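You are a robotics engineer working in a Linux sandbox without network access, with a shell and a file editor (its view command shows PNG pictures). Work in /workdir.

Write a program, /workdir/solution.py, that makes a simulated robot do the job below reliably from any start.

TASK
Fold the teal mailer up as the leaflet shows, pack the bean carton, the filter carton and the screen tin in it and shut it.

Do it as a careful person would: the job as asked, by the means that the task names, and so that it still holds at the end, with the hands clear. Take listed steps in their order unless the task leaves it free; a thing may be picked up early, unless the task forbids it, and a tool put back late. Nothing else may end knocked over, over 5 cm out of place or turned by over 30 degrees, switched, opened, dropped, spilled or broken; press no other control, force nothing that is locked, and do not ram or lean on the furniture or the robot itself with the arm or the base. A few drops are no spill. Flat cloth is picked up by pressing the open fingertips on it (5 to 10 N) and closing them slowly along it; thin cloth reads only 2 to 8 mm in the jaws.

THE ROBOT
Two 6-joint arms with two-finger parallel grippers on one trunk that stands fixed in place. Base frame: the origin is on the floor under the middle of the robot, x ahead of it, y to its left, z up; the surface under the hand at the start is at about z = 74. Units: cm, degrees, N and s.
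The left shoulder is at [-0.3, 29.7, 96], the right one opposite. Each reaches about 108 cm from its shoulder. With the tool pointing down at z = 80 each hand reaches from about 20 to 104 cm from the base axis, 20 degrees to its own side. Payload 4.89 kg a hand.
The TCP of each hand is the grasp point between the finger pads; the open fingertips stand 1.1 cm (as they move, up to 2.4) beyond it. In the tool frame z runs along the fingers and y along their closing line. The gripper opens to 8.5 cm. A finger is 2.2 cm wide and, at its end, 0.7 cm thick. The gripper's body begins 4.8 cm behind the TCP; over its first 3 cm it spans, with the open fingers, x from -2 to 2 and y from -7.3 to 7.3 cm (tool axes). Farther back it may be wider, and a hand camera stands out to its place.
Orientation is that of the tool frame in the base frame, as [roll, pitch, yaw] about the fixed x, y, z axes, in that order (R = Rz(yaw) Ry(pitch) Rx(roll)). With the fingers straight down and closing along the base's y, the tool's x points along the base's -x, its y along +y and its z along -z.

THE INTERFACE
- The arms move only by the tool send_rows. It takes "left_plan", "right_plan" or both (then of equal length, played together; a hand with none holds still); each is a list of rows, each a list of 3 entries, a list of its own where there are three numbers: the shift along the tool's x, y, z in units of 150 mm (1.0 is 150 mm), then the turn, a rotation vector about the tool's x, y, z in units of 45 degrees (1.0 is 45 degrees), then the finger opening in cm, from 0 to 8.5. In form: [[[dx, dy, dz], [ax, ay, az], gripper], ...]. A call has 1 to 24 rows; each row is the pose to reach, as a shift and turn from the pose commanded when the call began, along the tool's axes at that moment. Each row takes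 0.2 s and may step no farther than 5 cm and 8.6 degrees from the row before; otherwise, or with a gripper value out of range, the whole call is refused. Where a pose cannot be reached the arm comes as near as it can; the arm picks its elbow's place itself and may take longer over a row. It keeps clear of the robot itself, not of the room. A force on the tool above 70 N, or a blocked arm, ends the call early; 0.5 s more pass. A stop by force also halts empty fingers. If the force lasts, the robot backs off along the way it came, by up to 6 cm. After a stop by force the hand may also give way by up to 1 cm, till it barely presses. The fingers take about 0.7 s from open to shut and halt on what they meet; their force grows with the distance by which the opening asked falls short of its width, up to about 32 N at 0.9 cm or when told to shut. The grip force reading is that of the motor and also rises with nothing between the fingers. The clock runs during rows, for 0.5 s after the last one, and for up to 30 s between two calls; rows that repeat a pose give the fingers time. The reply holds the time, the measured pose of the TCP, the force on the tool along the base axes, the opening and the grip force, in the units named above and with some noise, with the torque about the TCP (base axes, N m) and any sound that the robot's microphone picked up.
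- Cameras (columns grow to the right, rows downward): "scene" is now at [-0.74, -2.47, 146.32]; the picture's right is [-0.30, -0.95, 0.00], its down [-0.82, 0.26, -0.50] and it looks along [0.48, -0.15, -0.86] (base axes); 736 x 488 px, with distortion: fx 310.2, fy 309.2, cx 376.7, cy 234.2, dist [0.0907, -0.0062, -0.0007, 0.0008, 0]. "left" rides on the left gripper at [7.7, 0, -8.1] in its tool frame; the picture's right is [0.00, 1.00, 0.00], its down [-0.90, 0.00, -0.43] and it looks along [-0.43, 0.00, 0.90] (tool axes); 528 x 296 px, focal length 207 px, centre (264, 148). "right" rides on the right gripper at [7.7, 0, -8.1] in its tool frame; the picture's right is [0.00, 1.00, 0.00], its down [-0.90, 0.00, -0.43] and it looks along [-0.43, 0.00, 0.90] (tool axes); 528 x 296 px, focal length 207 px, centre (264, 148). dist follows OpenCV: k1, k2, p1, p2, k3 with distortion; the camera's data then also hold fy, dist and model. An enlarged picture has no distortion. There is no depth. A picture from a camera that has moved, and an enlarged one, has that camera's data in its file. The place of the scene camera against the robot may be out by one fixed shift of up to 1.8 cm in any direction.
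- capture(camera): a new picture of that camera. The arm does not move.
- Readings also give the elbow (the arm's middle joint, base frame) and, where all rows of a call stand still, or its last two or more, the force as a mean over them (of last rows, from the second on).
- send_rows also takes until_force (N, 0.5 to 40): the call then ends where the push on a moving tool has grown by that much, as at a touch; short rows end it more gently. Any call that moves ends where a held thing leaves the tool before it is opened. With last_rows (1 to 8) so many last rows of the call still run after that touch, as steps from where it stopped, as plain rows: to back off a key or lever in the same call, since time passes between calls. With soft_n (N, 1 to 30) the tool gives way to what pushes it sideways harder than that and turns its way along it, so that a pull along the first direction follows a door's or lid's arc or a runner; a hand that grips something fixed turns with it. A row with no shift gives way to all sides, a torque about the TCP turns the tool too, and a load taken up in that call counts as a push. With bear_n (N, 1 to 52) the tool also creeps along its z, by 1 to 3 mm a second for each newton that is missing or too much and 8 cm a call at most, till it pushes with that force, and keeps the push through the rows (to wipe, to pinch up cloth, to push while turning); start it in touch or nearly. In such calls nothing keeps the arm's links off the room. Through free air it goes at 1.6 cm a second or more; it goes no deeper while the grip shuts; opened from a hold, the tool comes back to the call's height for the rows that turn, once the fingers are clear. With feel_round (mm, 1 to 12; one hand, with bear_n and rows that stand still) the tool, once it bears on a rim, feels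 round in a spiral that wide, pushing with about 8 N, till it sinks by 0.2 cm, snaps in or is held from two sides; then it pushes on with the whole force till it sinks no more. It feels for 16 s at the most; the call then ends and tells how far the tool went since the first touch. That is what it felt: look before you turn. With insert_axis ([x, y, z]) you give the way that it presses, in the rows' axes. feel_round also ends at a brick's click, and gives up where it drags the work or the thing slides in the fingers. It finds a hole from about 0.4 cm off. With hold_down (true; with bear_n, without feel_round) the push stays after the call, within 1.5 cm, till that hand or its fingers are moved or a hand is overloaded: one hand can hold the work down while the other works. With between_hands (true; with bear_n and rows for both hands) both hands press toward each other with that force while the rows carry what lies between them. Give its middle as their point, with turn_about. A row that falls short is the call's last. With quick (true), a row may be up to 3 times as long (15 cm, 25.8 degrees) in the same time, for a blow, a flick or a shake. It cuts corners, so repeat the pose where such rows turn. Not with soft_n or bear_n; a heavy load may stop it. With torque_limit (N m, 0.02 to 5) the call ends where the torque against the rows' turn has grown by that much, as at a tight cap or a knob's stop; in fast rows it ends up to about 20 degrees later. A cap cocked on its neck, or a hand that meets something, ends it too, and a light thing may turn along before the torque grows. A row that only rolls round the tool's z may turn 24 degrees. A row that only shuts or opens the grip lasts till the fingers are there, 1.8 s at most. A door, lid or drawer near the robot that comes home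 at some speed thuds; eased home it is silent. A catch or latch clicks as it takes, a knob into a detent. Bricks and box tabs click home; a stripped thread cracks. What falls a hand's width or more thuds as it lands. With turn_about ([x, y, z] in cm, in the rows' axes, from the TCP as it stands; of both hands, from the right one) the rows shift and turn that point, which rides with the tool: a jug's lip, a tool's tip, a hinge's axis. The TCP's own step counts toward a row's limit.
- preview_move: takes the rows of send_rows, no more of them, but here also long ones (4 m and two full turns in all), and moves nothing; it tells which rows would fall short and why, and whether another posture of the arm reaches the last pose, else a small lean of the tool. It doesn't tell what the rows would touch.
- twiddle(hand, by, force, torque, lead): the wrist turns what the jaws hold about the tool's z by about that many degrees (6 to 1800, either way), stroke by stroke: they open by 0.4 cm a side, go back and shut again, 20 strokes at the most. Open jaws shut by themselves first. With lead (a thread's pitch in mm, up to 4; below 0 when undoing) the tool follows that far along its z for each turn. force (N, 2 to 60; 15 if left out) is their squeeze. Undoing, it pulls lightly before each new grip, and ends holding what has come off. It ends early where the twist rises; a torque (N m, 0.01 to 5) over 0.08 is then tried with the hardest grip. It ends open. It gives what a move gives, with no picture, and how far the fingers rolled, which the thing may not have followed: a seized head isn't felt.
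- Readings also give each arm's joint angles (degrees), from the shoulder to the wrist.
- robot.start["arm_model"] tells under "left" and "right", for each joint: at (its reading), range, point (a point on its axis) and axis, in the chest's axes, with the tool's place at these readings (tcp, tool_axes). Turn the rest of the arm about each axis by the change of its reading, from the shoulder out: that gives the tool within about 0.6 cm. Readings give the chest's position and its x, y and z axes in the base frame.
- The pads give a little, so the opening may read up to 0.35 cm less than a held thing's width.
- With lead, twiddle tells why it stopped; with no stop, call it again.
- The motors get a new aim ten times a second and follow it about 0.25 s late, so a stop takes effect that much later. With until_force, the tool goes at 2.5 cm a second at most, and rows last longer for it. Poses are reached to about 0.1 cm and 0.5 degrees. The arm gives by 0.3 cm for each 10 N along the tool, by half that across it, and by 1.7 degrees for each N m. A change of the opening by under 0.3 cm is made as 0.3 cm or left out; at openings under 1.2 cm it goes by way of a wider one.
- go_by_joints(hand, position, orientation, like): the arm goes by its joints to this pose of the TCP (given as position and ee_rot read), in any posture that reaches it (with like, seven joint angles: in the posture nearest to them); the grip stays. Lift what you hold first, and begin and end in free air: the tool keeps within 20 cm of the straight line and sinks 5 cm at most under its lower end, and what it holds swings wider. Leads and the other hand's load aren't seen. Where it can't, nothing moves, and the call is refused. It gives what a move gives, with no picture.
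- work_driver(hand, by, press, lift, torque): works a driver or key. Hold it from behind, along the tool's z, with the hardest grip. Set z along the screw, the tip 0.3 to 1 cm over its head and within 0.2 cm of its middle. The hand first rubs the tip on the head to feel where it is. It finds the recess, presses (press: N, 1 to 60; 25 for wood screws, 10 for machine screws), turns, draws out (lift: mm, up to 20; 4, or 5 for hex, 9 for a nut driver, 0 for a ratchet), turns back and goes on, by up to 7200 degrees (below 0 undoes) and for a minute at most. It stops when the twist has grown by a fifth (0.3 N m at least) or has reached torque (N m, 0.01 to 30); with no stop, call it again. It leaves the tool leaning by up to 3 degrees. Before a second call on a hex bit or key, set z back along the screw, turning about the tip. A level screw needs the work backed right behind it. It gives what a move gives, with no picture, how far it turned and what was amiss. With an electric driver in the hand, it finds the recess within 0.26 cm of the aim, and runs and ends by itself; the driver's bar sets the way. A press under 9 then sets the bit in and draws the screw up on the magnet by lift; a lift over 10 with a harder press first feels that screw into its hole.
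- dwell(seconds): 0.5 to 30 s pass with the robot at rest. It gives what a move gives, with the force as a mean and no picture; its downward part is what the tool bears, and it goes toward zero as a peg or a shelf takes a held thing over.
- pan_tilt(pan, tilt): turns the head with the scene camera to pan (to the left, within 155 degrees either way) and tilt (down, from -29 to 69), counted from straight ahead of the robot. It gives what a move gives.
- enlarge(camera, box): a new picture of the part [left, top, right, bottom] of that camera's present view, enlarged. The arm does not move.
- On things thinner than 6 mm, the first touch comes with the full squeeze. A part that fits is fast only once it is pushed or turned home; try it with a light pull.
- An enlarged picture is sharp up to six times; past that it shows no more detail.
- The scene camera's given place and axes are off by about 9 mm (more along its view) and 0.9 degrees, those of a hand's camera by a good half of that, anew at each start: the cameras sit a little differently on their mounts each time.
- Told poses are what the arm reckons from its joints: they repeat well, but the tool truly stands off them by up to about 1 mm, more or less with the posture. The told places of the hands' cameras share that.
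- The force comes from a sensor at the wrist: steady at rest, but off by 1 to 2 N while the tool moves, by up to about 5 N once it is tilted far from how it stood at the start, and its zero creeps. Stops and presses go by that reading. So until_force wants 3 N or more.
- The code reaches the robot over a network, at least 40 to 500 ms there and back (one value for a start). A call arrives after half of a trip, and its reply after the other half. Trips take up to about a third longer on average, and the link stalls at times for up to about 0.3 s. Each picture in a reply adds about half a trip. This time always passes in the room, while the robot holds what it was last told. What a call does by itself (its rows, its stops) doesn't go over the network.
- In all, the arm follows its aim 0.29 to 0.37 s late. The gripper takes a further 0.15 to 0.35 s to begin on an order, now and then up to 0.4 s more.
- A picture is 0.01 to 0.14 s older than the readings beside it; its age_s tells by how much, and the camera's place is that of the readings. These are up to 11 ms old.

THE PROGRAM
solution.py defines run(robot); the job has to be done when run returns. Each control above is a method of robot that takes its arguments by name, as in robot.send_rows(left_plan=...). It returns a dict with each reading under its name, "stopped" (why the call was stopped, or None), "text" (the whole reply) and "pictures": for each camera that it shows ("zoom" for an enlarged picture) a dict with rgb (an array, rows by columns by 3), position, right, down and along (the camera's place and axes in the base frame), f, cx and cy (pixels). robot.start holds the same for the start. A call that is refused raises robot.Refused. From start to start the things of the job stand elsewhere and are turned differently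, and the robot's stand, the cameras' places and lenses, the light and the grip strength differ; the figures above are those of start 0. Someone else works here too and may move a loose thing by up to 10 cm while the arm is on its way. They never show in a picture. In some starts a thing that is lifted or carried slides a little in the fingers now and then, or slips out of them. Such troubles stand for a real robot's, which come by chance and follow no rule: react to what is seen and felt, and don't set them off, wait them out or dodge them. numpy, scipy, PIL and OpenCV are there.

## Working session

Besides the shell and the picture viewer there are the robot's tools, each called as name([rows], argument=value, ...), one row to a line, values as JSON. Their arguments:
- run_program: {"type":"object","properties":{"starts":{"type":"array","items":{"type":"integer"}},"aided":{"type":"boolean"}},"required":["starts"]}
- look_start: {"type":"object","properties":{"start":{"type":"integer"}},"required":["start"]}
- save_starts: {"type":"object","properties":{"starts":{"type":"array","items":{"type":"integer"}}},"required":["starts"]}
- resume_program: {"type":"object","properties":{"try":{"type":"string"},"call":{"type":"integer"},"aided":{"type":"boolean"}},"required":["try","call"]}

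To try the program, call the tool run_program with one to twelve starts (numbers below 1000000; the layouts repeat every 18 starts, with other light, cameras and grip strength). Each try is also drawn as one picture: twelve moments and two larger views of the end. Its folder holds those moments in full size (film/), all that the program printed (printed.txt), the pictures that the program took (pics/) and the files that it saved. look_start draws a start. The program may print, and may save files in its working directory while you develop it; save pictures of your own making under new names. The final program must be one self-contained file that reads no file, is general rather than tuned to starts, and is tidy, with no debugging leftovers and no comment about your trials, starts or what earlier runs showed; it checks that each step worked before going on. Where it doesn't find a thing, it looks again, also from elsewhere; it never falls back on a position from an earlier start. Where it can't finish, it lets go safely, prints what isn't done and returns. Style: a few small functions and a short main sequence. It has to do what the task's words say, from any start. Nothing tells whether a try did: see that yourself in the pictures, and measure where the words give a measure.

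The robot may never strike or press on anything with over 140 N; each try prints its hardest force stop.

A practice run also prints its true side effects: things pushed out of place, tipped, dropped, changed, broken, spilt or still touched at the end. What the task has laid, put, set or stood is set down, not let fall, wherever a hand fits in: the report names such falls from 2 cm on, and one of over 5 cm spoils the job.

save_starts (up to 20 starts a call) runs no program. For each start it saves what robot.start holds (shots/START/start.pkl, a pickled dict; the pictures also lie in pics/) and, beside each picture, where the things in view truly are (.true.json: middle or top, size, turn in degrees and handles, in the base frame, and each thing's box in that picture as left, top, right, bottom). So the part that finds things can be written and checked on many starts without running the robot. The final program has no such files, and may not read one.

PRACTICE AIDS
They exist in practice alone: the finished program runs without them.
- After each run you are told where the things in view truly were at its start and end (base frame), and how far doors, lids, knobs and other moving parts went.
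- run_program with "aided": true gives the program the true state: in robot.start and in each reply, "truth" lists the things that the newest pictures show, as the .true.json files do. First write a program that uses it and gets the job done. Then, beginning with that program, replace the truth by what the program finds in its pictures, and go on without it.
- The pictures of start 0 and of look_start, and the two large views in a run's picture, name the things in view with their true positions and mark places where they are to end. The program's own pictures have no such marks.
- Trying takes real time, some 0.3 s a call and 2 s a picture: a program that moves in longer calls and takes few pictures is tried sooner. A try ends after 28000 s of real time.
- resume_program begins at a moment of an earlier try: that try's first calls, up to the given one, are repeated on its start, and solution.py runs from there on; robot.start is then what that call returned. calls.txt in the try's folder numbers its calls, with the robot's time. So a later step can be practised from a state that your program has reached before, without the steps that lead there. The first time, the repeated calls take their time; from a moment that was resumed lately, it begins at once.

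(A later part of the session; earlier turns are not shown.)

View /tmp/m0.png

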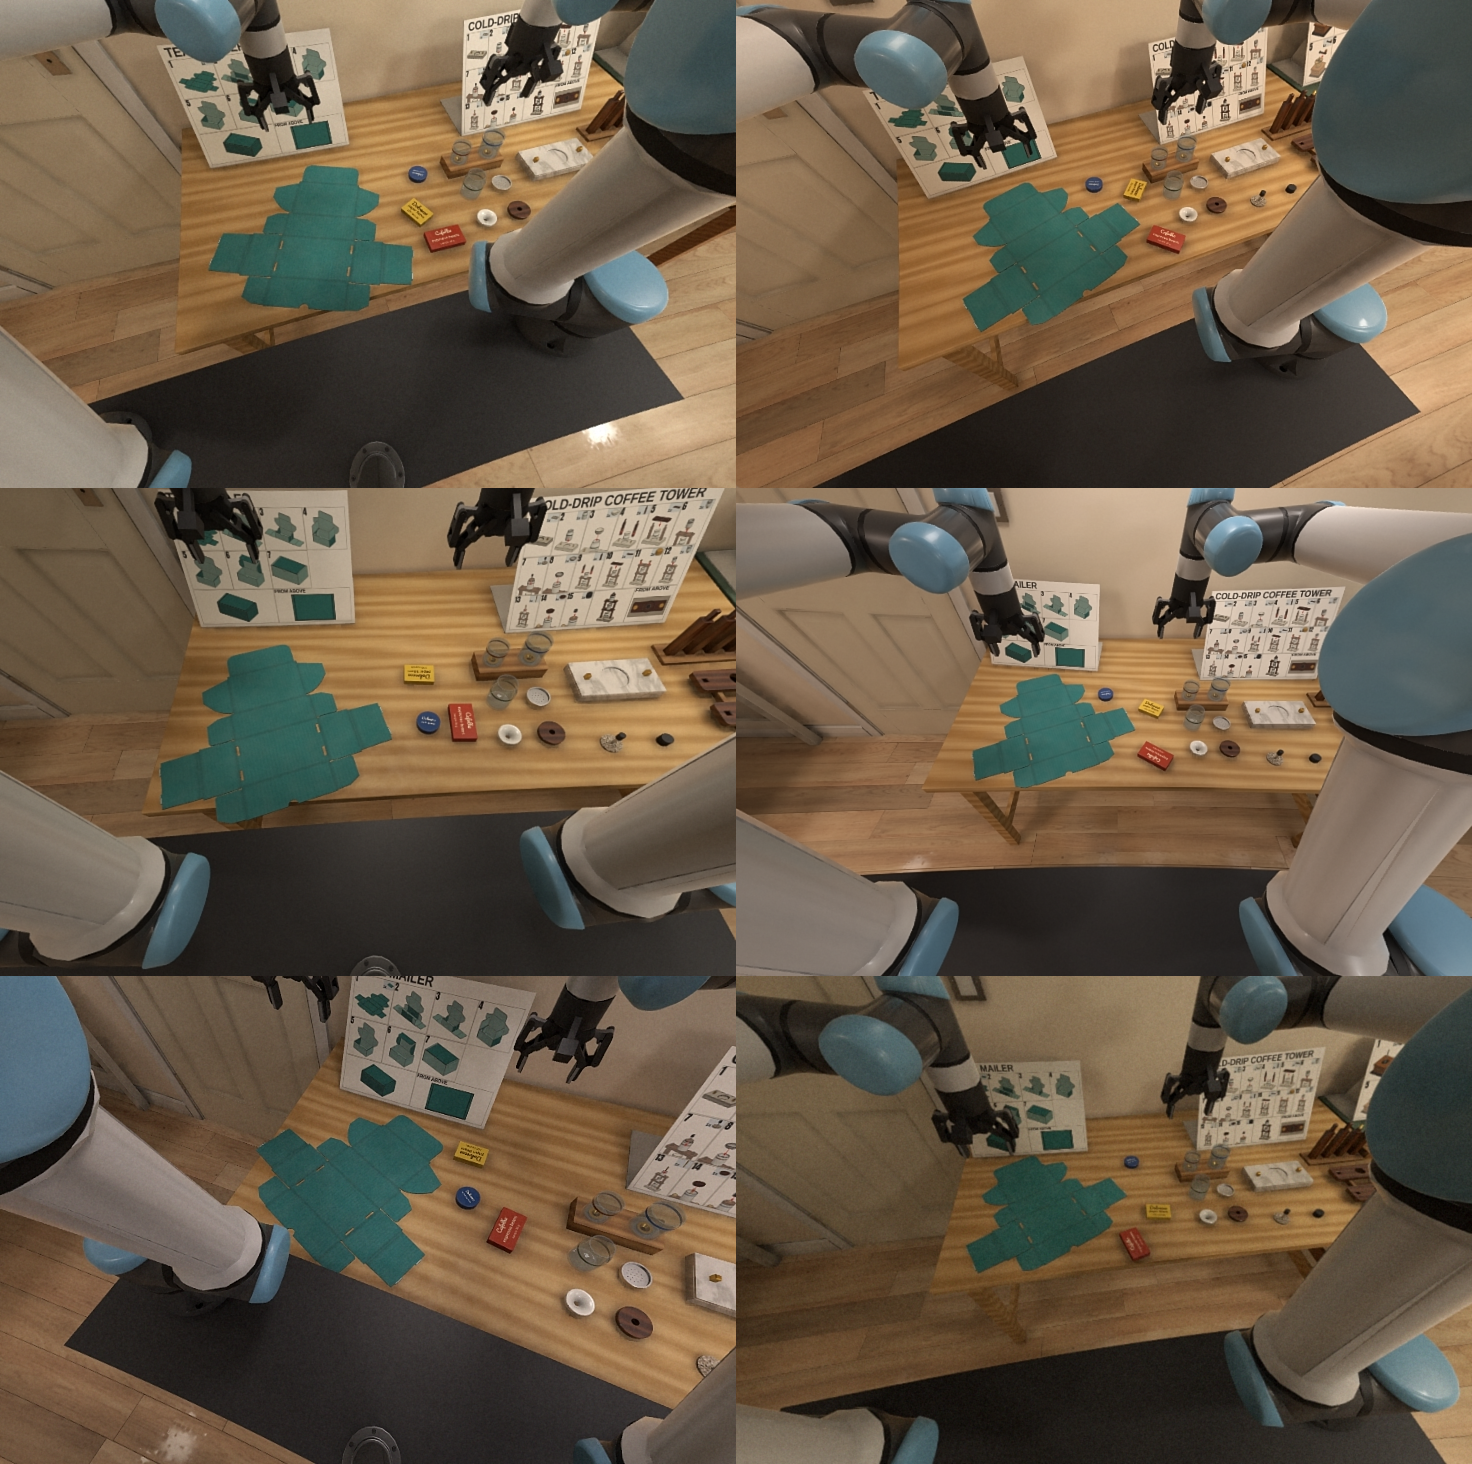

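View /tmp/m1.png

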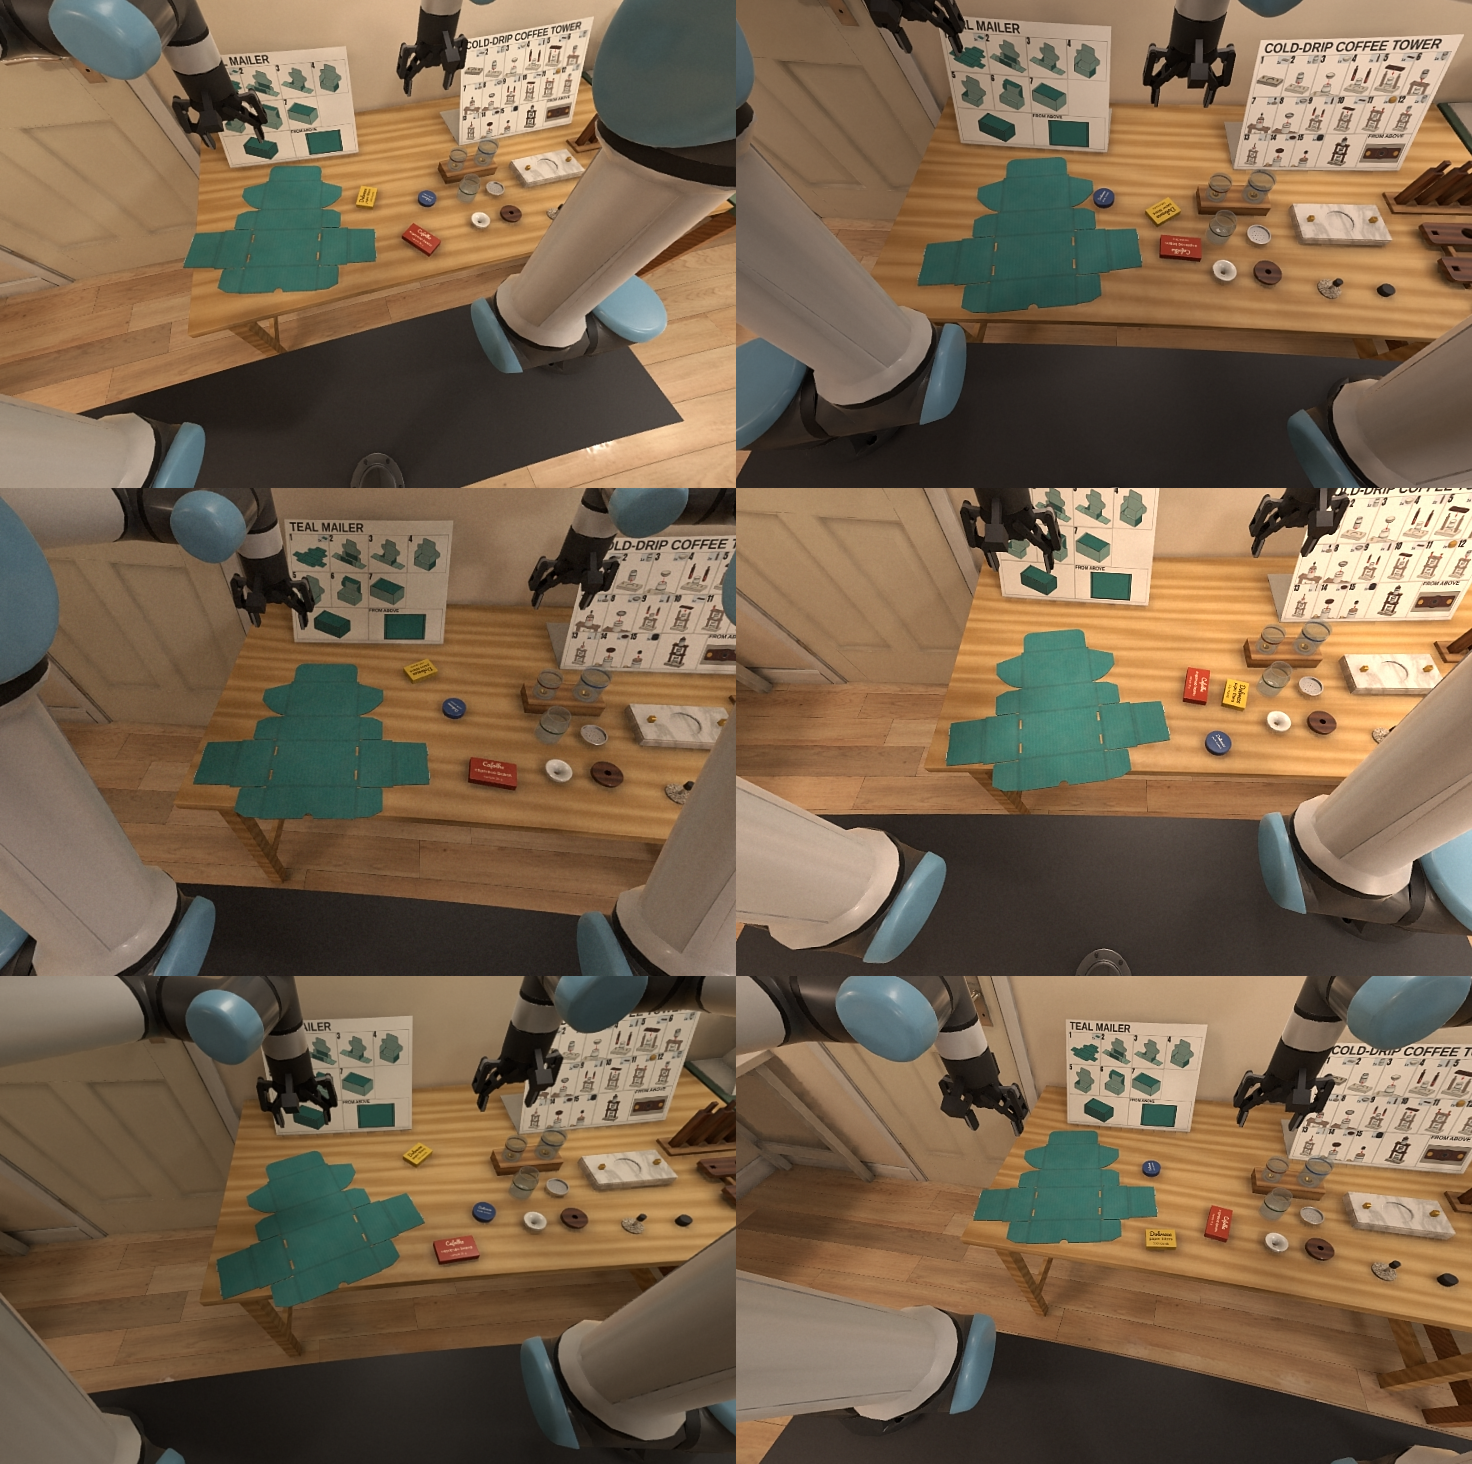

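View /tmp/m2.png

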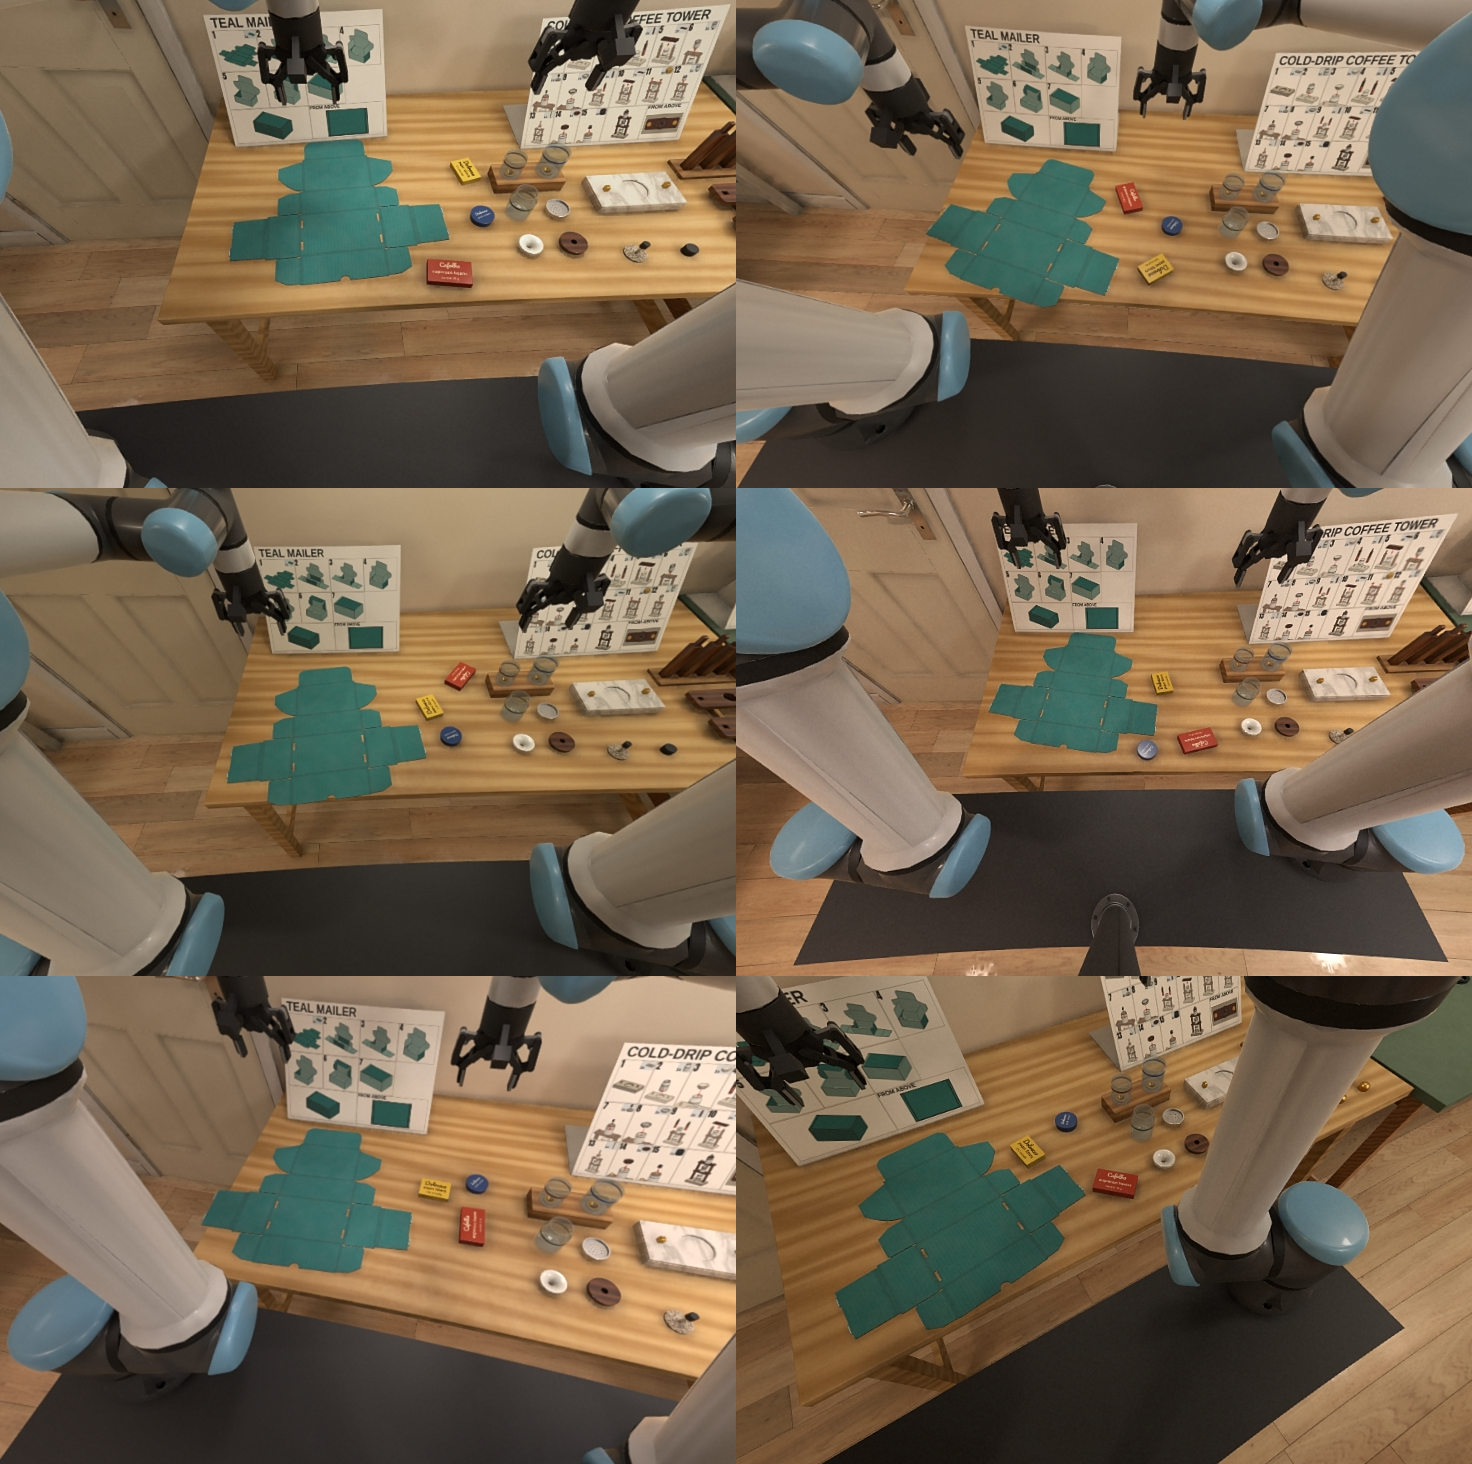

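```bash
cd /workdir; python3 -c "
import json,pickle,numpy as np,glob
seen={}
for s in range(18):
    allt={}
    for c in ('scene','left','right'):
        for th in json.load(open(f'shots/{s}/pics/000_{c}.true.json'))['things']:
            allt[th['name']]=th
    m=allt['teal mailer']; a=np.radians(m['yaw']); c=np.array(m['centre'])
    R=np.array([[np.cos(a),-np.sin(a),0],[np.sin(a),np.cos(a),0],[0,0,1]])
    for n,th in allt.items():
        if 'pivot' in th and 'mailer' in n:
            seen.setdefault(n,[]).append(np.r_[R.T@(np.array(th['centre'])-c),R.T@(np.array(th['pivot'])-c),R.T@np.array(th['axis']),th['shut_open'], R.T@(np.array(th.get('handles',[th['centre']])[0])-c)])
        if 'leaflet' in n: print(s,th)
np.set_printoptions(precision=2,suppress=True,linewidth=200)
for n,v in seen.items():
    print(f'{n:32s}',len(v),np.mean(v,0))
"

```

```text
2 {'name': 'mailer leaflet', 'centre': [83.1, 21.6, 87.3], 'size': [42.0, 19.3, 26.5], 'yaw': -90.0, 'tilt': 0, 'foot_top_z': [74.0, 100.5], 'box': [361, 175, 528, 296]}
4 {'name': 'mailer leaflet', 'centre': [77.7, 20.3, 87.3], 'size': [42.0, 19.3, 26.5], 'yaw': -90.0, 'tilt': 0, 'foot_top_z': [74.0, 100.5], 'box': [299, 123, 528, 296]}
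7 {'name': 'mailer leaflet', 'centre': [82.7, 25.0, 87.3], 'size': [42.0, 19.3, 26.5], 'yaw': -92.0, 'tilt': 0, 'foot_top_z': [74.0, 100.5], 'box': [317, 176, 528, 296]}
15 {'name': 'mailer leaflet', 'centre': [84.4, 13.3, 87.3], 'size': [42.0, 19.3, 26.5], 'yaw': -91.0, 'tilt': 0, 'foot_top_z': [74.0, 100.5], 'box': [379, 170, 528, 273]}
16 {'name': 'mailer leaflet', 'centre': [84.4, 23.9, 87.3], 'size': [42.0, 19.3, 26.5], 'yaw': -88.0, 'tilt': 0, 'foot_top_z': [74.0, 100.5], 'box': [307, 158, 528, 296]}
17 {'name': 'mailer leaflet', 'centre': [87.9, 7.6, 87.3], 'size': [42.0, 19.3, 26.5], 'yaw': -90.0, 'tilt': 0, 'foot_top_z': [74.0, 100.5], 'box': [397, 180, 528, 296]}
teal mailer lid                  15 [-0.07 18.94  0.   -0.03 13.2   0.    1.    0.    0.   90.    0.   -0.07 18.94  0.  ]
teal mailer left lid wing        16 [-11.48  18.9    0.    -8.77  18.76   0.    -0.     1.     0.    90.     0.   -14.35  20.     0.  ]
teal mailer tuck flap            11 [-0.07 27.97  0.   -0.06 24.67  0.    1.    0.    0.   90.    0.   -0.07 30.48  0.  ]
teal mailer back wall            17 [-0.03  9.57  0.   -0.02  5.89  0.    1.    0.    0.   90.    0.   -0.03  9.57  0.  ]
teal mailer left back ear        16 [-12.18   9.39   0.    -9.52   9.6    0.    -0.     1.     0.    90.     0.   -14.22   8.99   0.  ]
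teal mailer right back ear       6 [12.11  9.43  0.    9.44  9.66  0.    0.   -1.    0.   90.    0.   14.17  9.08  0.  ]
teal mailer right lid wing       9 [11.38 18.98  0.    8.65 18.82  0.    0.   -1.    0.   90.    0.   14.25 20.08  0.  ]
teal mailer left outer wall      8 [-13.5   -0.04   0.    -9.84  -0.03   0.    -0.     1.     0.    90.     0.   -13.5   -0.04   0.  ]
teal mailer right inner wall     2 [21.35  0.03  0.   17.72  0.05  0.    0.   -1.    0.   90.    0.   24.17  0.1   0.  ]
teal mailer left wall top        7 [-17.51  -0.03   0.   -17.14  -0.02   0.    -0.     1.     0.    90.     0.   -17.51  -0.03   0.  ]
teal mailer left inner wall      4 [-21.4    0.03   0.   -17.84  -0.01   0.    -0.     1.     0.    90.     0.   -24.24   0.01   0.  ]
teal mailer left front ear       3 [-12.15  -9.4    0.    -9.5   -9.59   0.     0.     1.     0.    90.     0.   -14.19  -9.     0.  ]
teal mailer front wall           4 [ 0.01 -9.52  0.   -0.01 -5.92  0.   -1.   -0.    0.   90.    0.    0.01 -9.52  0.  ]
teal mailer right wall top       1 [17.43 -0.02  0.   17.13  0.01  0.   -0.   -1.    0.   90.    0.   17.43 -0.02  0.  ]
teal mailer right outer wall     1 [13.47  0.04  0.    9.8   0.07  0.    0.   -1.    0.   90.    0.   13.47  0.04  0.  ]
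```

```bash
mkdir -p /workdir/dev; cd /workdir; cat > dev/base.py <<'EOF'
import numpy as np
import cv2
from scipy.spatial.transform import Rotation as Rot

def rot_of(e): return Rot.from_euler('xyz', e, degrees=True).as_matrix()

class Rig:
    def __init__(s, robot):
        s.r = robot; s.last = robot.start
        s.pose = {h: (np.array(robot.start[h+'_position'], float), rot_of(robot.start[h+'_ee_rot'])) for h in ('left','right')}
        s.gap = {h: float(robot.start[h+'_finger_gap']) for h in ('left','right')}
    def move(s, h, p=None, R=None, gap=None, step=4.0, astep=7.5, **kw):
        p0, R0 = s.pose[h]
        p = p0 if p is None else np.array(p, float); R = R0 if R is None else R
        gap = s.gap[h] if gap is None else gap
        rv = Rot.from_matrix(R0.T @ R).as_rotvec()
        n = int(max(1, np.ceil(np.linalg.norm(p-p0)/step), np.ceil(np.degrees(np.linalg.norm(rv))/astep)))
        ps = [(p0+(p-p0)*k/n, R0 @ Rot.from_rotvec(rv*k/n).as_matrix()) for k in range(1, n+1)]
        for i in range(0, n, 24):
            pa, Ra = s.pose[h]
            rows = [[list(Ra.T@(q-pa)/15), list(Rot.from_matrix(Ra.T@Q).as_rotvec(degrees=True)/45), gap] for q, Q in ps[i:i+24]]
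            s.last = s.r.send_rows(**{h+'_plan': rows}, **kw)
            s.pose[h] = ps[i:i+24][-1]
            if s.last['stopped']:
                print('stopped', s.last['stopped'])
                s.pose[h] = (np.array(s.last[h+'_position']), rot_of(s.last[h+'_ee_rot'])); break
        s.gap[h] = gap
        return s.last
EOF
cat dev/base.py > solution.py; cat >> solution.py <<'EOF'

def run(robot):
    g = Rig(robot)
    r = g.move('left', [48, 55, 110])
    print(r['text']); print(r['pictures'].keys())
    g.move('right', [50,-40,110])
    r = robot.pan_tilt(pan=14, tilt=40)
    print(r['text']); print(r['pictures'].keys())
    robot.capture(camera='scene')
    r=robot.enlarge(camera='scene', box=[280,160,480,300])
    print(r['text'], {k:v for k,v in r['pictures']['zoom'].items() if k!='rgb'}, r['pictures']['zoom']['rgb'].shape)
    for b in ([300,170,380,230],[370,170,450,230],[300,210,380,270],[370,210,450,270]):
        robot.enlarge(camera='scene', box=b)
    r = robot.pan_tilt(pan=25, tilt=58)
    robot.capture(camera='scene')
    robot.enlarge(camera='scene', box=[240,130,520,330])
    g.move('left', [44, 18, 100])
    robot.capture(camera='left')
    robot.enlarge(camera='left', box=[150,0,380,130])
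EOF
```

```text
(no output)
```

run_program(starts=[8], aided=true)

```text
start 8: the program crashed; ended at 0 s after 1 calls; force stops 0; side effects: none; picture: runs/002_start8/film.png
truly, at the start (base frame, cm): teal mailer middle [43.9, 18.3, 74.1], turned -86.0 degrees; bean carton middle [43.5, -20.1, 74.9], turned -97.0 degrees; teal mailer inside top [44.3, 18.4, 74.3], turned -86.0 degrees; filter carton middle [73.5, -4.6, 74.8], turned 121.0 degrees; screen tin middle [61.2, -12.9, 74.8], turned 45.0 degrees; brew glass middle [65.1, -33.5, 79.0], turned -90.0 degrees; water tank middle [65.1, -42.7, 79.6], turned -90.0 degrees; glass rack middle [65.1, -38.1, 75.7], turned -90.0 degrees; teal mailer lid middle [62.9, 19.6, 74.1], turned to -0.0 degrees (shut 90.0, open 0.0); teal mailer left lid wing middle [62.1, 31.0, 74.1], turned to 0.0 degrees (shut 90.0, open 0.0); teal mailer back wall middle [53.5, 19.0, 74.1], turned to -0.0 degrees (shut 90.0, open 0.0); teal mailer left back ear middle [52.6, 31.1, 74.1], turned to 0.0 degrees (shut 90.0, open 0.0); coffee flask middle [55.1, -33.6, 77.9], turned -90.0 degrees; teal mailer tuck flap middle [71.9, 20.1, 74.1], turned to -0.0 degrees (shut 90.0, open 0.0); teal mailer right lid wing middle [63.6, 8.2, 74.1], turned to 0.0 degrees (shut 90.0, open 0.0); drip sieve middle [55.1, -43.1, 74.7], turned -90.0 degrees
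truly, at the end (base frame, cm): teal mailer middle [43.9, 18.3, 74.1], turned -86.0 degrees; bean carton middle [43.5, -20.1, 74.9], turned -97.0 degrees; teal mailer inside top [44.3, 18.4, 74.3], turned -86.0 degrees; filter carton middle [73.5, -4.6, 74.8], turned 121.0 degrees; screen tin middle [61.2, -12.9, 74.8], turned 45.0 degrees; brew glass middle [65.1, -33.5, 79.0], turned -90.0 degrees; water tank middle [65.1, -42.7, 79.6], turned -90.0 degrees; glass rack middle [65.1, -38.1, 75.7], turned -90.0 degrees; teal mailer lid middle [62.9, 19.6, 74.1], turned to -0.0 degrees (shut 90.0, open 0.0); teal mailer left lid wing middle [62.1, 31.0, 74.1], turned to 0.0 degrees (shut 90.0, open 0.0); teal mailer back wall middle [53.5, 19.0, 74.1], turned to -0.0 degrees (shut 90.0, open 0.0); teal mailer left back ear middle [52.6, 31.1, 74.1], turned to 0.0 degrees (shut 90.0, open 0.0); coffee flask middle [55.1, -33.6, 77.9], turned -90.0 degrees; teal mailer tuck flap middle [71.9, 20.1, 74.1], turned to -0.0 degrees (shut 90.0, open 0.0); teal mailer right lid wing middle [63.6, 8.2, 74.1], turned to 0.0 degrees (shut 90.0, open 0.0); drip sieve middle [55.1, -43.1, 74.7], turned -90.0 degrees
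truly, parts that move: teal mailer lid turns from 90 (shut) to 0 (open) degrees: -0 at the start, -0 to -0 on the way, -0 at the end; teal mailer left lid wing turns from 90 (shut) to 0 (open) degrees: 0 at the start, 0 to 0 on the way, 0 at the end; teal mailer back wall turns from 90 (shut) to 0 (open) degrees: -0 at the start, -0 to -0 on the way, -0 at the end; teal mailer left back ear turns from 90 (shut) to 0 (open) degrees: 0 at the start, 0 to 0 on the way, 0 at the end; teal mailer tuck flap turns from 90 (shut) to 0 (open) degrees: -0 at the start, -0 to -0 on the way, -0 at the end; teal mailer right lid wing turns from 90 (shut) to 0 (open) degrees: 0 at the start, 0 to 0 on the way, 0 at the end
Traceback (most recent call last):
  File "solution.py", line 32, in run
    r = g.move('left', [48, 55, 110])
  File "solution.py", line 22, in move
    s.last = s.r.send_rows(**{h+'_plan': rows}, **kw)
             ~~~~~~~~~~~~~^^^^^^^^^^^^^^^^^^^^^^^^^^^
Refused: 8.52 is not a number from 0 to 8.5
```

```bash
cd /workdir; sed -i "s/s.gap = {h: float(robot.start\[h+'_finger_gap'\])/s.gap = {h: min(8.5,float(robot.start[h+'_finger_gap']))/" solution.py dev/base.py
```

```text
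(no output)
```

run_program(starts=[8], aided=true)

```text
start 8: the program ran to its end; ended at 14 s after 15 calls; force stops 0; side effects: none; picture: runs/003_start8/film.png
truly, at the start (base frame, cm): teal mailer middle [43.9, 18.3, 74.1], turned -86.0 degrees; bean carton middle [43.5, -20.1, 74.9], turned -97.0 degrees; teal mailer inside top [44.3, 18.4, 74.3], turned -86.0 degrees; filter carton middle [73.5, -4.6, 74.8], turned 121.0 degrees; screen tin middle [61.2, -12.9, 74.8], turned 45.0 degrees; brew glass middle [65.1, -33.5, 79.0], turned -90.0 degrees; water tank middle [65.1, -42.7, 79.6], turned -90.0 degrees; glass rack middle [65.1, -38.1, 75.7], turned -90.0 degrees; teal mailer lid middle [62.9, 19.6, 74.1], turned to -0.0 degrees (shut 90.0, open 0.0); teal mailer left lid wing middle [62.1, 31.0, 74.1], turned to 0.0 degrees (shut 90.0, open 0.0); teal mailer back wall middle [53.5, 19.0, 74.1], turned to -0.0 degrees (shut 90.0, open 0.0); teal mailer left back ear middle [52.6, 31.1, 74.1], turned to 0.0 degrees (shut 90.0, open 0.0); coffee flask middle [55.1, -33.6, 77.9], turned -90.0 degrees; teal mailer tuck flap middle [71.9, 20.1, 74.1], turned to -0.0 degrees (shut 90.0, open 0.0); teal mailer right lid wing middle [63.6, 8.2, 74.1], turned to 0.0 degrees (shut 90.0, open 0.0); drip sieve middle [55.1, -43.1, 74.7], turned -90.0 degrees
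truly, at the end (base frame, cm): teal mailer middle [43.9, 18.3, 74.1], turned -86.0 degrees; bean carton middle [43.5, -20.1, 74.9], turned -97.0 degrees; teal mailer inside top [44.3, 18.4, 74.3], turned -86.0 degrees; filter carton middle [73.5, -4.6, 74.8], turned 121.0 degrees; screen tin middle [61.2, -12.9, 74.8], turned 45.0 degrees; teal mailer back wall middle [53.5, 19.0, 74.1], turned to -0.0 degrees (shut 90.0, open 0.0); teal mailer front wall middle [34.4, 17.7, 74.1], turned to -0.0 degrees (shut 90.0, open 0.0); teal mailer right outer wall middle [44.8, 4.9, 74.1], turned to -0.0 degrees (shut 90.0, open 0.0); teal mailer left outer wall middle [43.1, 31.8, 74.1], turned to -0.0 degrees (shut 90.0, open 0.0); teal mailer right back ear middle [54.1, 6.8, 74.1], turned to 0.0 degrees (shut 90.0, open 0.0); teal mailer right front ear middle [35.3, 5.6, 74.1], turned to -0.0 degrees (shut 90.0, open 0.0); teal mailer left back ear middle [52.6, 31.1, 74.1], turned to 0.0 degrees (shut 90.0, open 0.0); teal mailer left front ear middle [33.8, 29.8, 74.1], turned to -0.0 degrees (shut 90.0, open 0.0); teal mailer right wall top middle [45.1, 0.9, 74.1], turned to 0.0 degrees (shut 90.0, open 0.0); teal mailer left wall top middle [42.8, 35.8, 74.1], turned to 0.0 degrees (shut 90.0, open 0.0); teal mailer lid middle [62.9, 19.6, 74.1], turned to -0.0 degrees (shut 90.0, open 0.0)
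truly, parts that move: teal mailer lid turns from 90 (shut) to 0 (open) degrees: -0 at the start, -0 to -0 on the way, -0 at the end; teal mailer left lid wing turns from 90 (shut) to 0 (open) degrees: 0 at the start, 0 to 0 on the way, 0 at the end; teal mailer back wall turns from 90 (shut) to 0 (open) degrees: -0 at the start, -0 to -0 on the way, -0 at the end; teal mailer left back ear turns from 90 (shut) to 0 (open) degrees: 0 at the start, 0 to 0 on the way, 0 at the end; teal mailer tuck flap turns from 90 (shut) to 0 (open) degrees: -0 at the start, -0 to -0 on the way, -0 at the end; teal mailer right lid wing turns from 90 (shut) to 0 (open) degrees: 0 at the start, 0 to 0 on the way, 0 at the end; teal mailer left inner wall turns from 90 (shut) to 0 (open) degrees: 0 at the start, 0 to 0 on the way, 0 at the end; teal mailer left wall top turns from 90 (shut) to 0 (open) degrees: 0 at the start, 0 to 0 on the way, 0 at the end
time: 2.7
left_position: [48.02, 55.02, 110.0]
left_ee_rot: [-179.9, 0.1, 180.0]
left_wrist_force: [0.1, -0.1, -0.2]
left_wrist_torque: [0.02, 0.0, 0.0]
left_finger_gap: 8.52
left_gripper_force: 0.0
left_joint angles: [-35.0, -9.7, 0.0, 105.1, 95.5, 89.9, -35.0]
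left_elbow: [0.51, 37.31, 137.9]
right_position: [72.33, -31.53, 97.18]
right_ee_rot: [180.0, 0.0, -179.9]
right_wrist_force: [-0.7, 0.1, -0.1]
right_wrist_torque: [0.0, -0.09, 0.01]
right_finger_gap: 8.52
right_gripper_force: 0.1
right_joint angles: [-2.5, 26.2, 0.0, 82.8, 109.0, 90.0, -2.6]
right_elbow: [24.8, -42.11, 134.1]
left joints allow a turn about the tool's z of: [140.0, -210.0]
chest position: [0.02, 0.02, 96.02]
chest axes: [[1.0, 0.0001, 0.0], [-0.0001, 1.0, -0.0001], [0.0, 0.0001, 1.0]]
head pan, tilt: [3.2, 52.9]
dict_keys([])
time: 6.3
left_position: [48.03, 55.02, 110.02]
left_ee_rot: [-180.0, 0.1, 180.0]
left_wrist_force: [0.1, 0.1, -0.1]
left_wrist_torque: [0.01, 0.01, 0.01]
left_finger_gap: 8.52
left_gripper_force: 0.1
left_joint angles: [-34.9, -9.7, 0.0, 105.1, 95.5, 90.0, -34.9]
left_elbow: [0.5, 37.3, 137.89]
right_position: [49.99, -39.99, 110.04]
right_ee_rot: [-180.0, 0.0, -180.0]
right_wrist_force: [-0.5, 0.2, 0.3]
right_wrist_torque: [-0.03, -0.06, 0.02]
right_finger_gap: 8.52
right_gripper_force: 0.1
right_joint angles: [-15.1, -9.6, 0.0, 104.9, 95.3, 90.0, -15.1]
right_elbow: [-0.61, -39.5, 137.89]
chest position: [0.02, 0.01, 96.02]
chest axes: [[1.0, 0.0, 0.0], [0.0, 1.0, 0.0], [0.0, 0.0, 1.0]]
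head pan, tilt: [14.0, 40.1]
dict_keys([])
3.47 times; it has an f, cx and cy of its own {'position': array([  1.92,   2.62, 149.63]), 'right': array([ 0.2417, -0.9703,  0.    ]), 'down': array([-0.6251, -0.1557, -0.7648]), 'along': array([ 0.7421,  0.1849, -0.6442]), 'f': 1337.4, 'cx': 356.9, 'cy': 257.4, 'age_s': 0.108} (486, 736, 3)
```

```bash
cd /workdir; ls -R runs/003_start8; cat runs/003_start8/calls.txt
```

```text
runs/003_start8:
calls.txt
film
film.png
pics
printed.txt
solution.py

runs/003_start8/film:
00_0s.png
01_0s.png
02_6s.png
03_6s.png
04_6s.png
05_7s.png
06_7s.png
07_10s.png
08_10s.png
09_10s.png
10_14s.png
11_14s.png

runs/003_start8/pics:
000_left.json
000_left.png
000_right.json
000_right.png
000_scene.json
000_scene.png
005_scene.json
005_scene.png
006_zoom.json
006_zoom.png
007_zoom.json
007_zoom.png
008_zoom.json
008_zoom.png
009_zoom.json
009_zoom.png
010_zoom.json
010_zoom.png
012_scene.json
012_scene.png
013_zoom.json
013_zoom.png
015_left.json
015_left.png
016_zoom.json
016_zoom.png
1 2.7 s send_rows
2 4.9 s send_rows
3 6.3 s pan_tilt
4 6.5 s capture
5 6.9 s enlarge
6 7.3 s enlarge
7 7.6 s enlarge
8 8.0 s enlarge
9 8.3 s enlarge
10 9.9 s pan_tilt
11 10.2 s capture
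12 10.5 s enlarge
13 13.6 s send_rows
14 13.8 s capture
15 14.1 s enlarge
```

View /workdir/runs/003_start8/film.png

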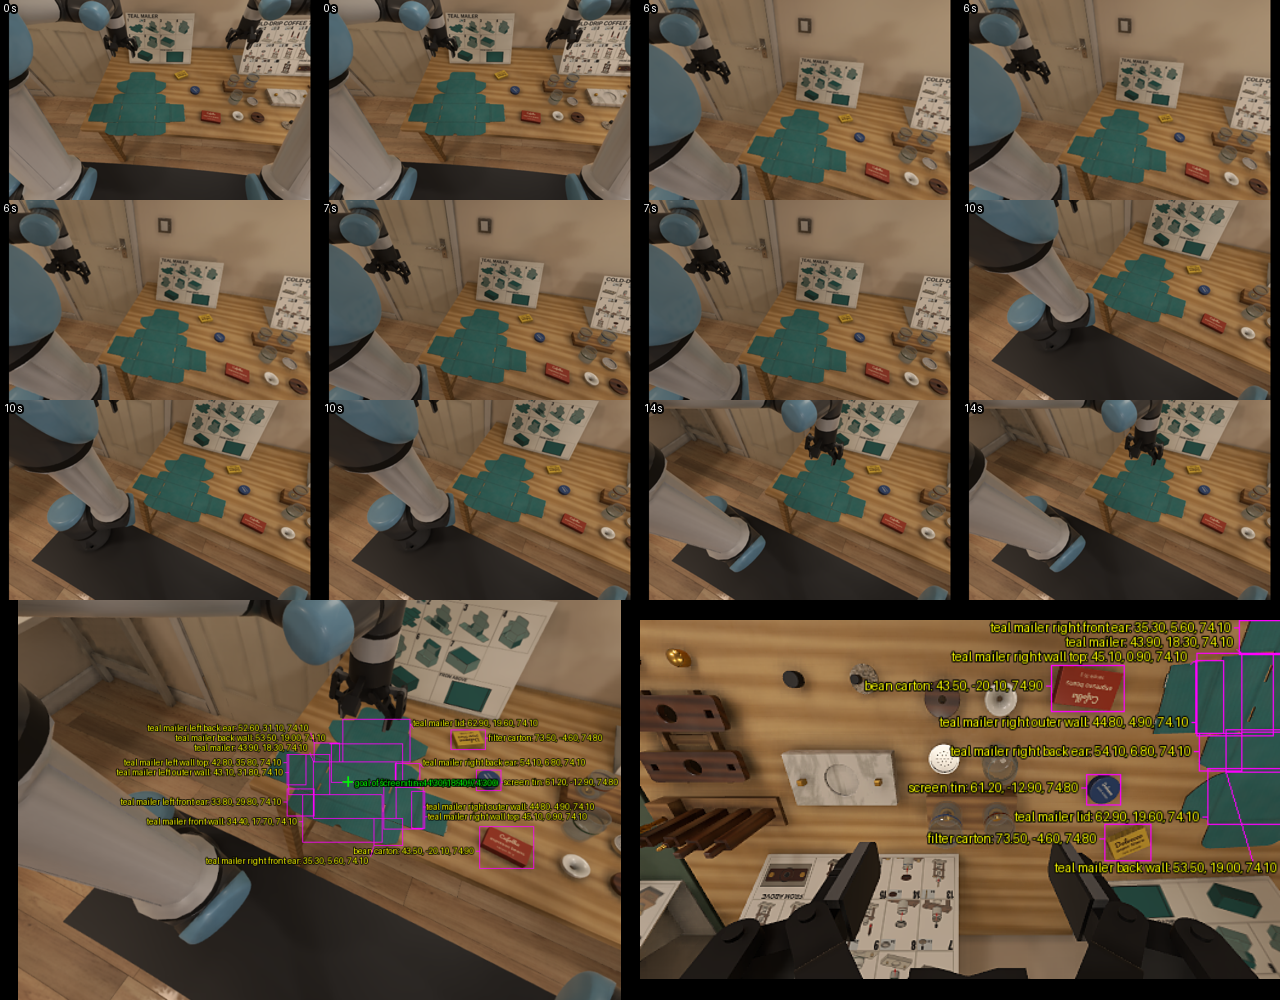

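View /workdir/runs/003_start8/pics/006_zoom.png

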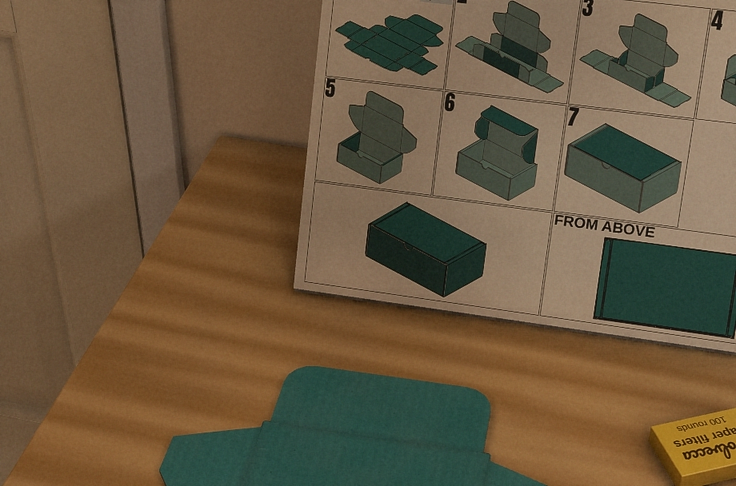

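View /workdir/runs/003_start8/pics/013_zoom.png

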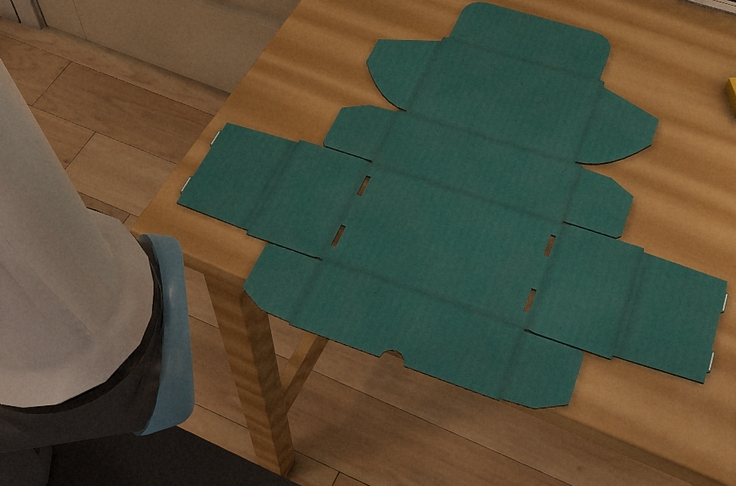

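View /workdir/runs/003_start8/pics/015_left.png

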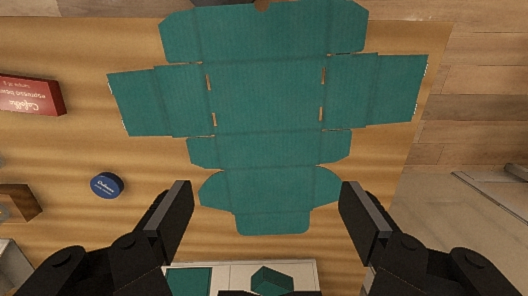

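```bash
cd /workdir; cat dev/base.py > solution.py; cat >> solution.py <<'EOF'

def proj(pic, P):
    d = np.array(P,float)-np.array(pic['position'])
    x, y = d@pic['right']/(d@pic['along']), d@pic['down']/(d@pic['along'])
    k = pic.get('dist', [0]*5); r2=x*x+y*y; s=1+k[0]*r2+k[1]*r2*r2
    return np.array([pic['cx']+pic['f']*x*s, pic['cy']+pic.get('fy',pic['f'])*y*s])
def zoom(robot, cam, pic, P, w):
    u = proj(pic,P); h=w*pic['rgb'].shape[0]/pic['rgb'].shape[1]
    return robot.enlarge(camera=cam, box=[int(u[0]-w/2),int(u[1]-h/2),int(u[0]+w/2),int(u[1]+h/2)])
def run(robot):
    g = Rig(robot)
    g.move('left', [48, 55, 110])
    g.move('right', [50,-40,110])
    r = robot.pan_tilt(pan=14, tilt=40)
    robot.capture(camera='scene')
    for b in ([360,110,450,170],[420,110,510,170],[360,150,450,210]):
        robot.enlarge(camera='scene', box=b)
    # hand camera square above the blank
    Rt = rot_of([180,0,180])@Rot.from_euler('y',25.5,degrees=True).as_matrix()
    g.move('left', [56, 18.3, 110], Rt)
    p=robot.capture(camera='left')['pictures']['left']
    print({k:v for k,v in p.items() if k!='rgb'})
    for P in ([43,35,74],[45,2,74],[44,18,74],[62,20,74],[35,18,74],[53,31,74]):
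        zoom(robot,'left',p,P,130)
    # the gripper
    g.move('left', [48, 55, 110], rot_of([180,0,180]))
    r=g.move('right', [45,-10,115], rot_of([180,-45,180]))
    print(r['text'])
    robot.pan_tilt(pan=-10, tilt=35)
    p=robot.capture(camera='scene')['pictures']['scene']
    zoom(robot,'scene',p,[45,-10,120],250)
EOF
```

```text
(no output)
```

run_program(starts=[8], aided=true)

```text
start 8: the program ran to its end; ended at 22 s after 20 calls; force stops 0; side effects: none; picture: runs/004_start8/film.png
truly, at the start (base frame, cm): teal mailer middle [43.9, 18.3, 74.1], turned -86.0 degrees; bean carton middle [43.5, -20.1, 74.9], turned -97.0 degrees; teal mailer inside top [44.3, 18.4, 74.3], turned -86.0 degrees; filter carton middle [73.5, -4.6, 74.8], turned 121.0 degrees; screen tin middle [61.2, -12.9, 74.8], turned 45.0 degrees; brew glass middle [65.1, -33.5, 79.0], turned -90.0 degrees; water tank middle [65.1, -42.7, 79.6], turned -90.0 degrees; glass rack middle [65.1, -38.1, 75.7], turned -90.0 degrees; teal mailer lid middle [62.9, 19.6, 74.1], turned to -0.0 degrees (shut 90.0, open 0.0); teal mailer left lid wing middle [62.1, 31.0, 74.1], turned to 0.0 degrees (shut 90.0, open 0.0); teal mailer back wall middle [53.5, 19.0, 74.1], turned to -0.0 degrees (shut 90.0, open 0.0); teal mailer left back ear middle [52.6, 31.1, 74.1], turned to 0.0 degrees (shut 90.0, open 0.0); coffee flask middle [55.1, -33.6, 77.9], turned -90.0 degrees; teal mailer tuck flap middle [71.9, 20.1, 74.1], turned to -0.0 degrees (shut 90.0, open 0.0); teal mailer right lid wing middle [63.6, 8.2, 74.1], turned to 0.0 degrees (shut 90.0, open 0.0); drip sieve middle [55.1, -43.1, 74.7], turned -90.0 degrees
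truly, at the end (base frame, cm): teal mailer middle [43.9, 18.3, 74.1], turned -86.0 degrees; bean carton middle [43.5, -20.1, 74.9], turned -97.0 degrees; teal mailer inside top [44.3, 18.4, 74.3], turned -86.0 degrees; filter carton middle [73.5, -4.6, 74.8], turned 121.0 degrees; screen tin middle [61.2, -12.9, 74.8], turned 45.0 degrees; teal mailer left inner wall middle [42.6, 39.7, 74.1], turned to 0.0 degrees (shut 90.0, open 0.0); teal mailer left wall top middle [42.8, 35.8, 74.1], turned to 0.0 degrees (shut 90.0, open 0.0); teal mailer right inner wall middle [45.3, -3.0, 74.1], turned to 0.0 degrees (shut 90.0, open 0.0); teal mailer right wall top middle [45.1, 0.9, 74.1], turned to 0.0 degrees (shut 90.0, open 0.0); teal mailer left outer wall middle [43.1, 31.8, 74.1], turned to -0.0 degrees (shut 90.0, open 0.0); teal mailer right outer wall middle [44.8, 4.9, 74.1], turned to -0.0 degrees (shut 90.0, open 0.0); teal mailer left back ear middle [52.6, 31.1, 74.1], turned to 0.0 degrees (shut 90.0, open 0.0); teal mailer right front ear middle [35.3, 5.6, 74.1], turned to -0.0 degrees (shut 90.0, open 0.0)
truly, parts that move: teal mailer lid turns from 90 (shut) to 0 (open) degrees: -0 at the start, -0 to -0 on the way, -0 at the end; teal mailer left lid wing turns from 90 (shut) to 0 (open) degrees: 0 at the start, 0 to 0 on the way, 0 at the end; teal mailer back wall turns from 90 (shut) to 0 (open) degrees: -0 at the start, -0 to -0 on the way, -0 at the end; teal mailer left back ear turns from 90 (shut) to 0 (open) degrees: 0 at the start, 0 to 0 on the way, 0 at the end; teal mailer tuck flap turns from 90 (shut) to 0 (open) degrees: -0 at the start, -0 to -0 on the way, -0 at the end; teal mailer right lid wing turns from 90 (shut) to 0 (open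) degrees: 0 at the start, 0 to 0 on the way, 0 at the end; teal mailer left inner wall turns from 90 (shut) to 0 (open) degrees: 0 at the start, 0 to 0 on the way, 0 at the end; teal mailer left wall top turns from 90 (shut) to 0 (open) degrees: 0 at the start, 0 to 0 on the way, 0 at the end
{'position': array([ 52.58,  18.43, 120.61]), 'right': array([ 7.0e-04,  1.0e+00, -1.9e-03]), 'down': array([ 1.e+00, -7.e-04, -6.e-04]), 'along': array([-6.0e-04, -1.9e-03, -1.0e+00]), 'f': 206.6, 'cx': 264.0, 'cy': 148.0, 'age_s': 0.106}
time: 19.2
left_position: [47.97, 55.15, 110.04]
left_ee_rot: [180.0, -0.1, 179.9]
left_wrist_force: [-0.3, -0.5, -0.2]
left_wrist_torque: [0.06, -0.03, 0.0]
left_finger_gap: 8.52
left_gripper_force: 0.1
left_joint angles: [-35.1, -9.6, 0.0, 104.9, 95.3, 90.1, -35.2]
left_elbow: [0.6, 37.4, 137.9]
right_position: [44.89, -9.99, 115.03]
right_ee_rot: [-179.7, -44.7, -179.9]
right_wrist_force: [-1.7, -0.5, 0.4]
right_wrist_torque: [0.01, -0.25, -0.03]
right_finger_gap: 8.52
right_gripper_force: 0.0
right_joint angles: [17.9, 23.4, 0.0, 60.6, 40.7, 77.9, 12.9]
right_elbow: [21.81, -36.09, 135.01]
right joints allow a turn about the tool's z of: [160.0, -180.0]
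chest position: [0.01, 0.01, 96.02]
chest axes: [[1.0, 0.0001, 0.0002], [-0.0001, 1.0, 0.0001], [-0.0002, -0.0001, 1.0]]
head pan, tilt: [14.1, 40.1]
```

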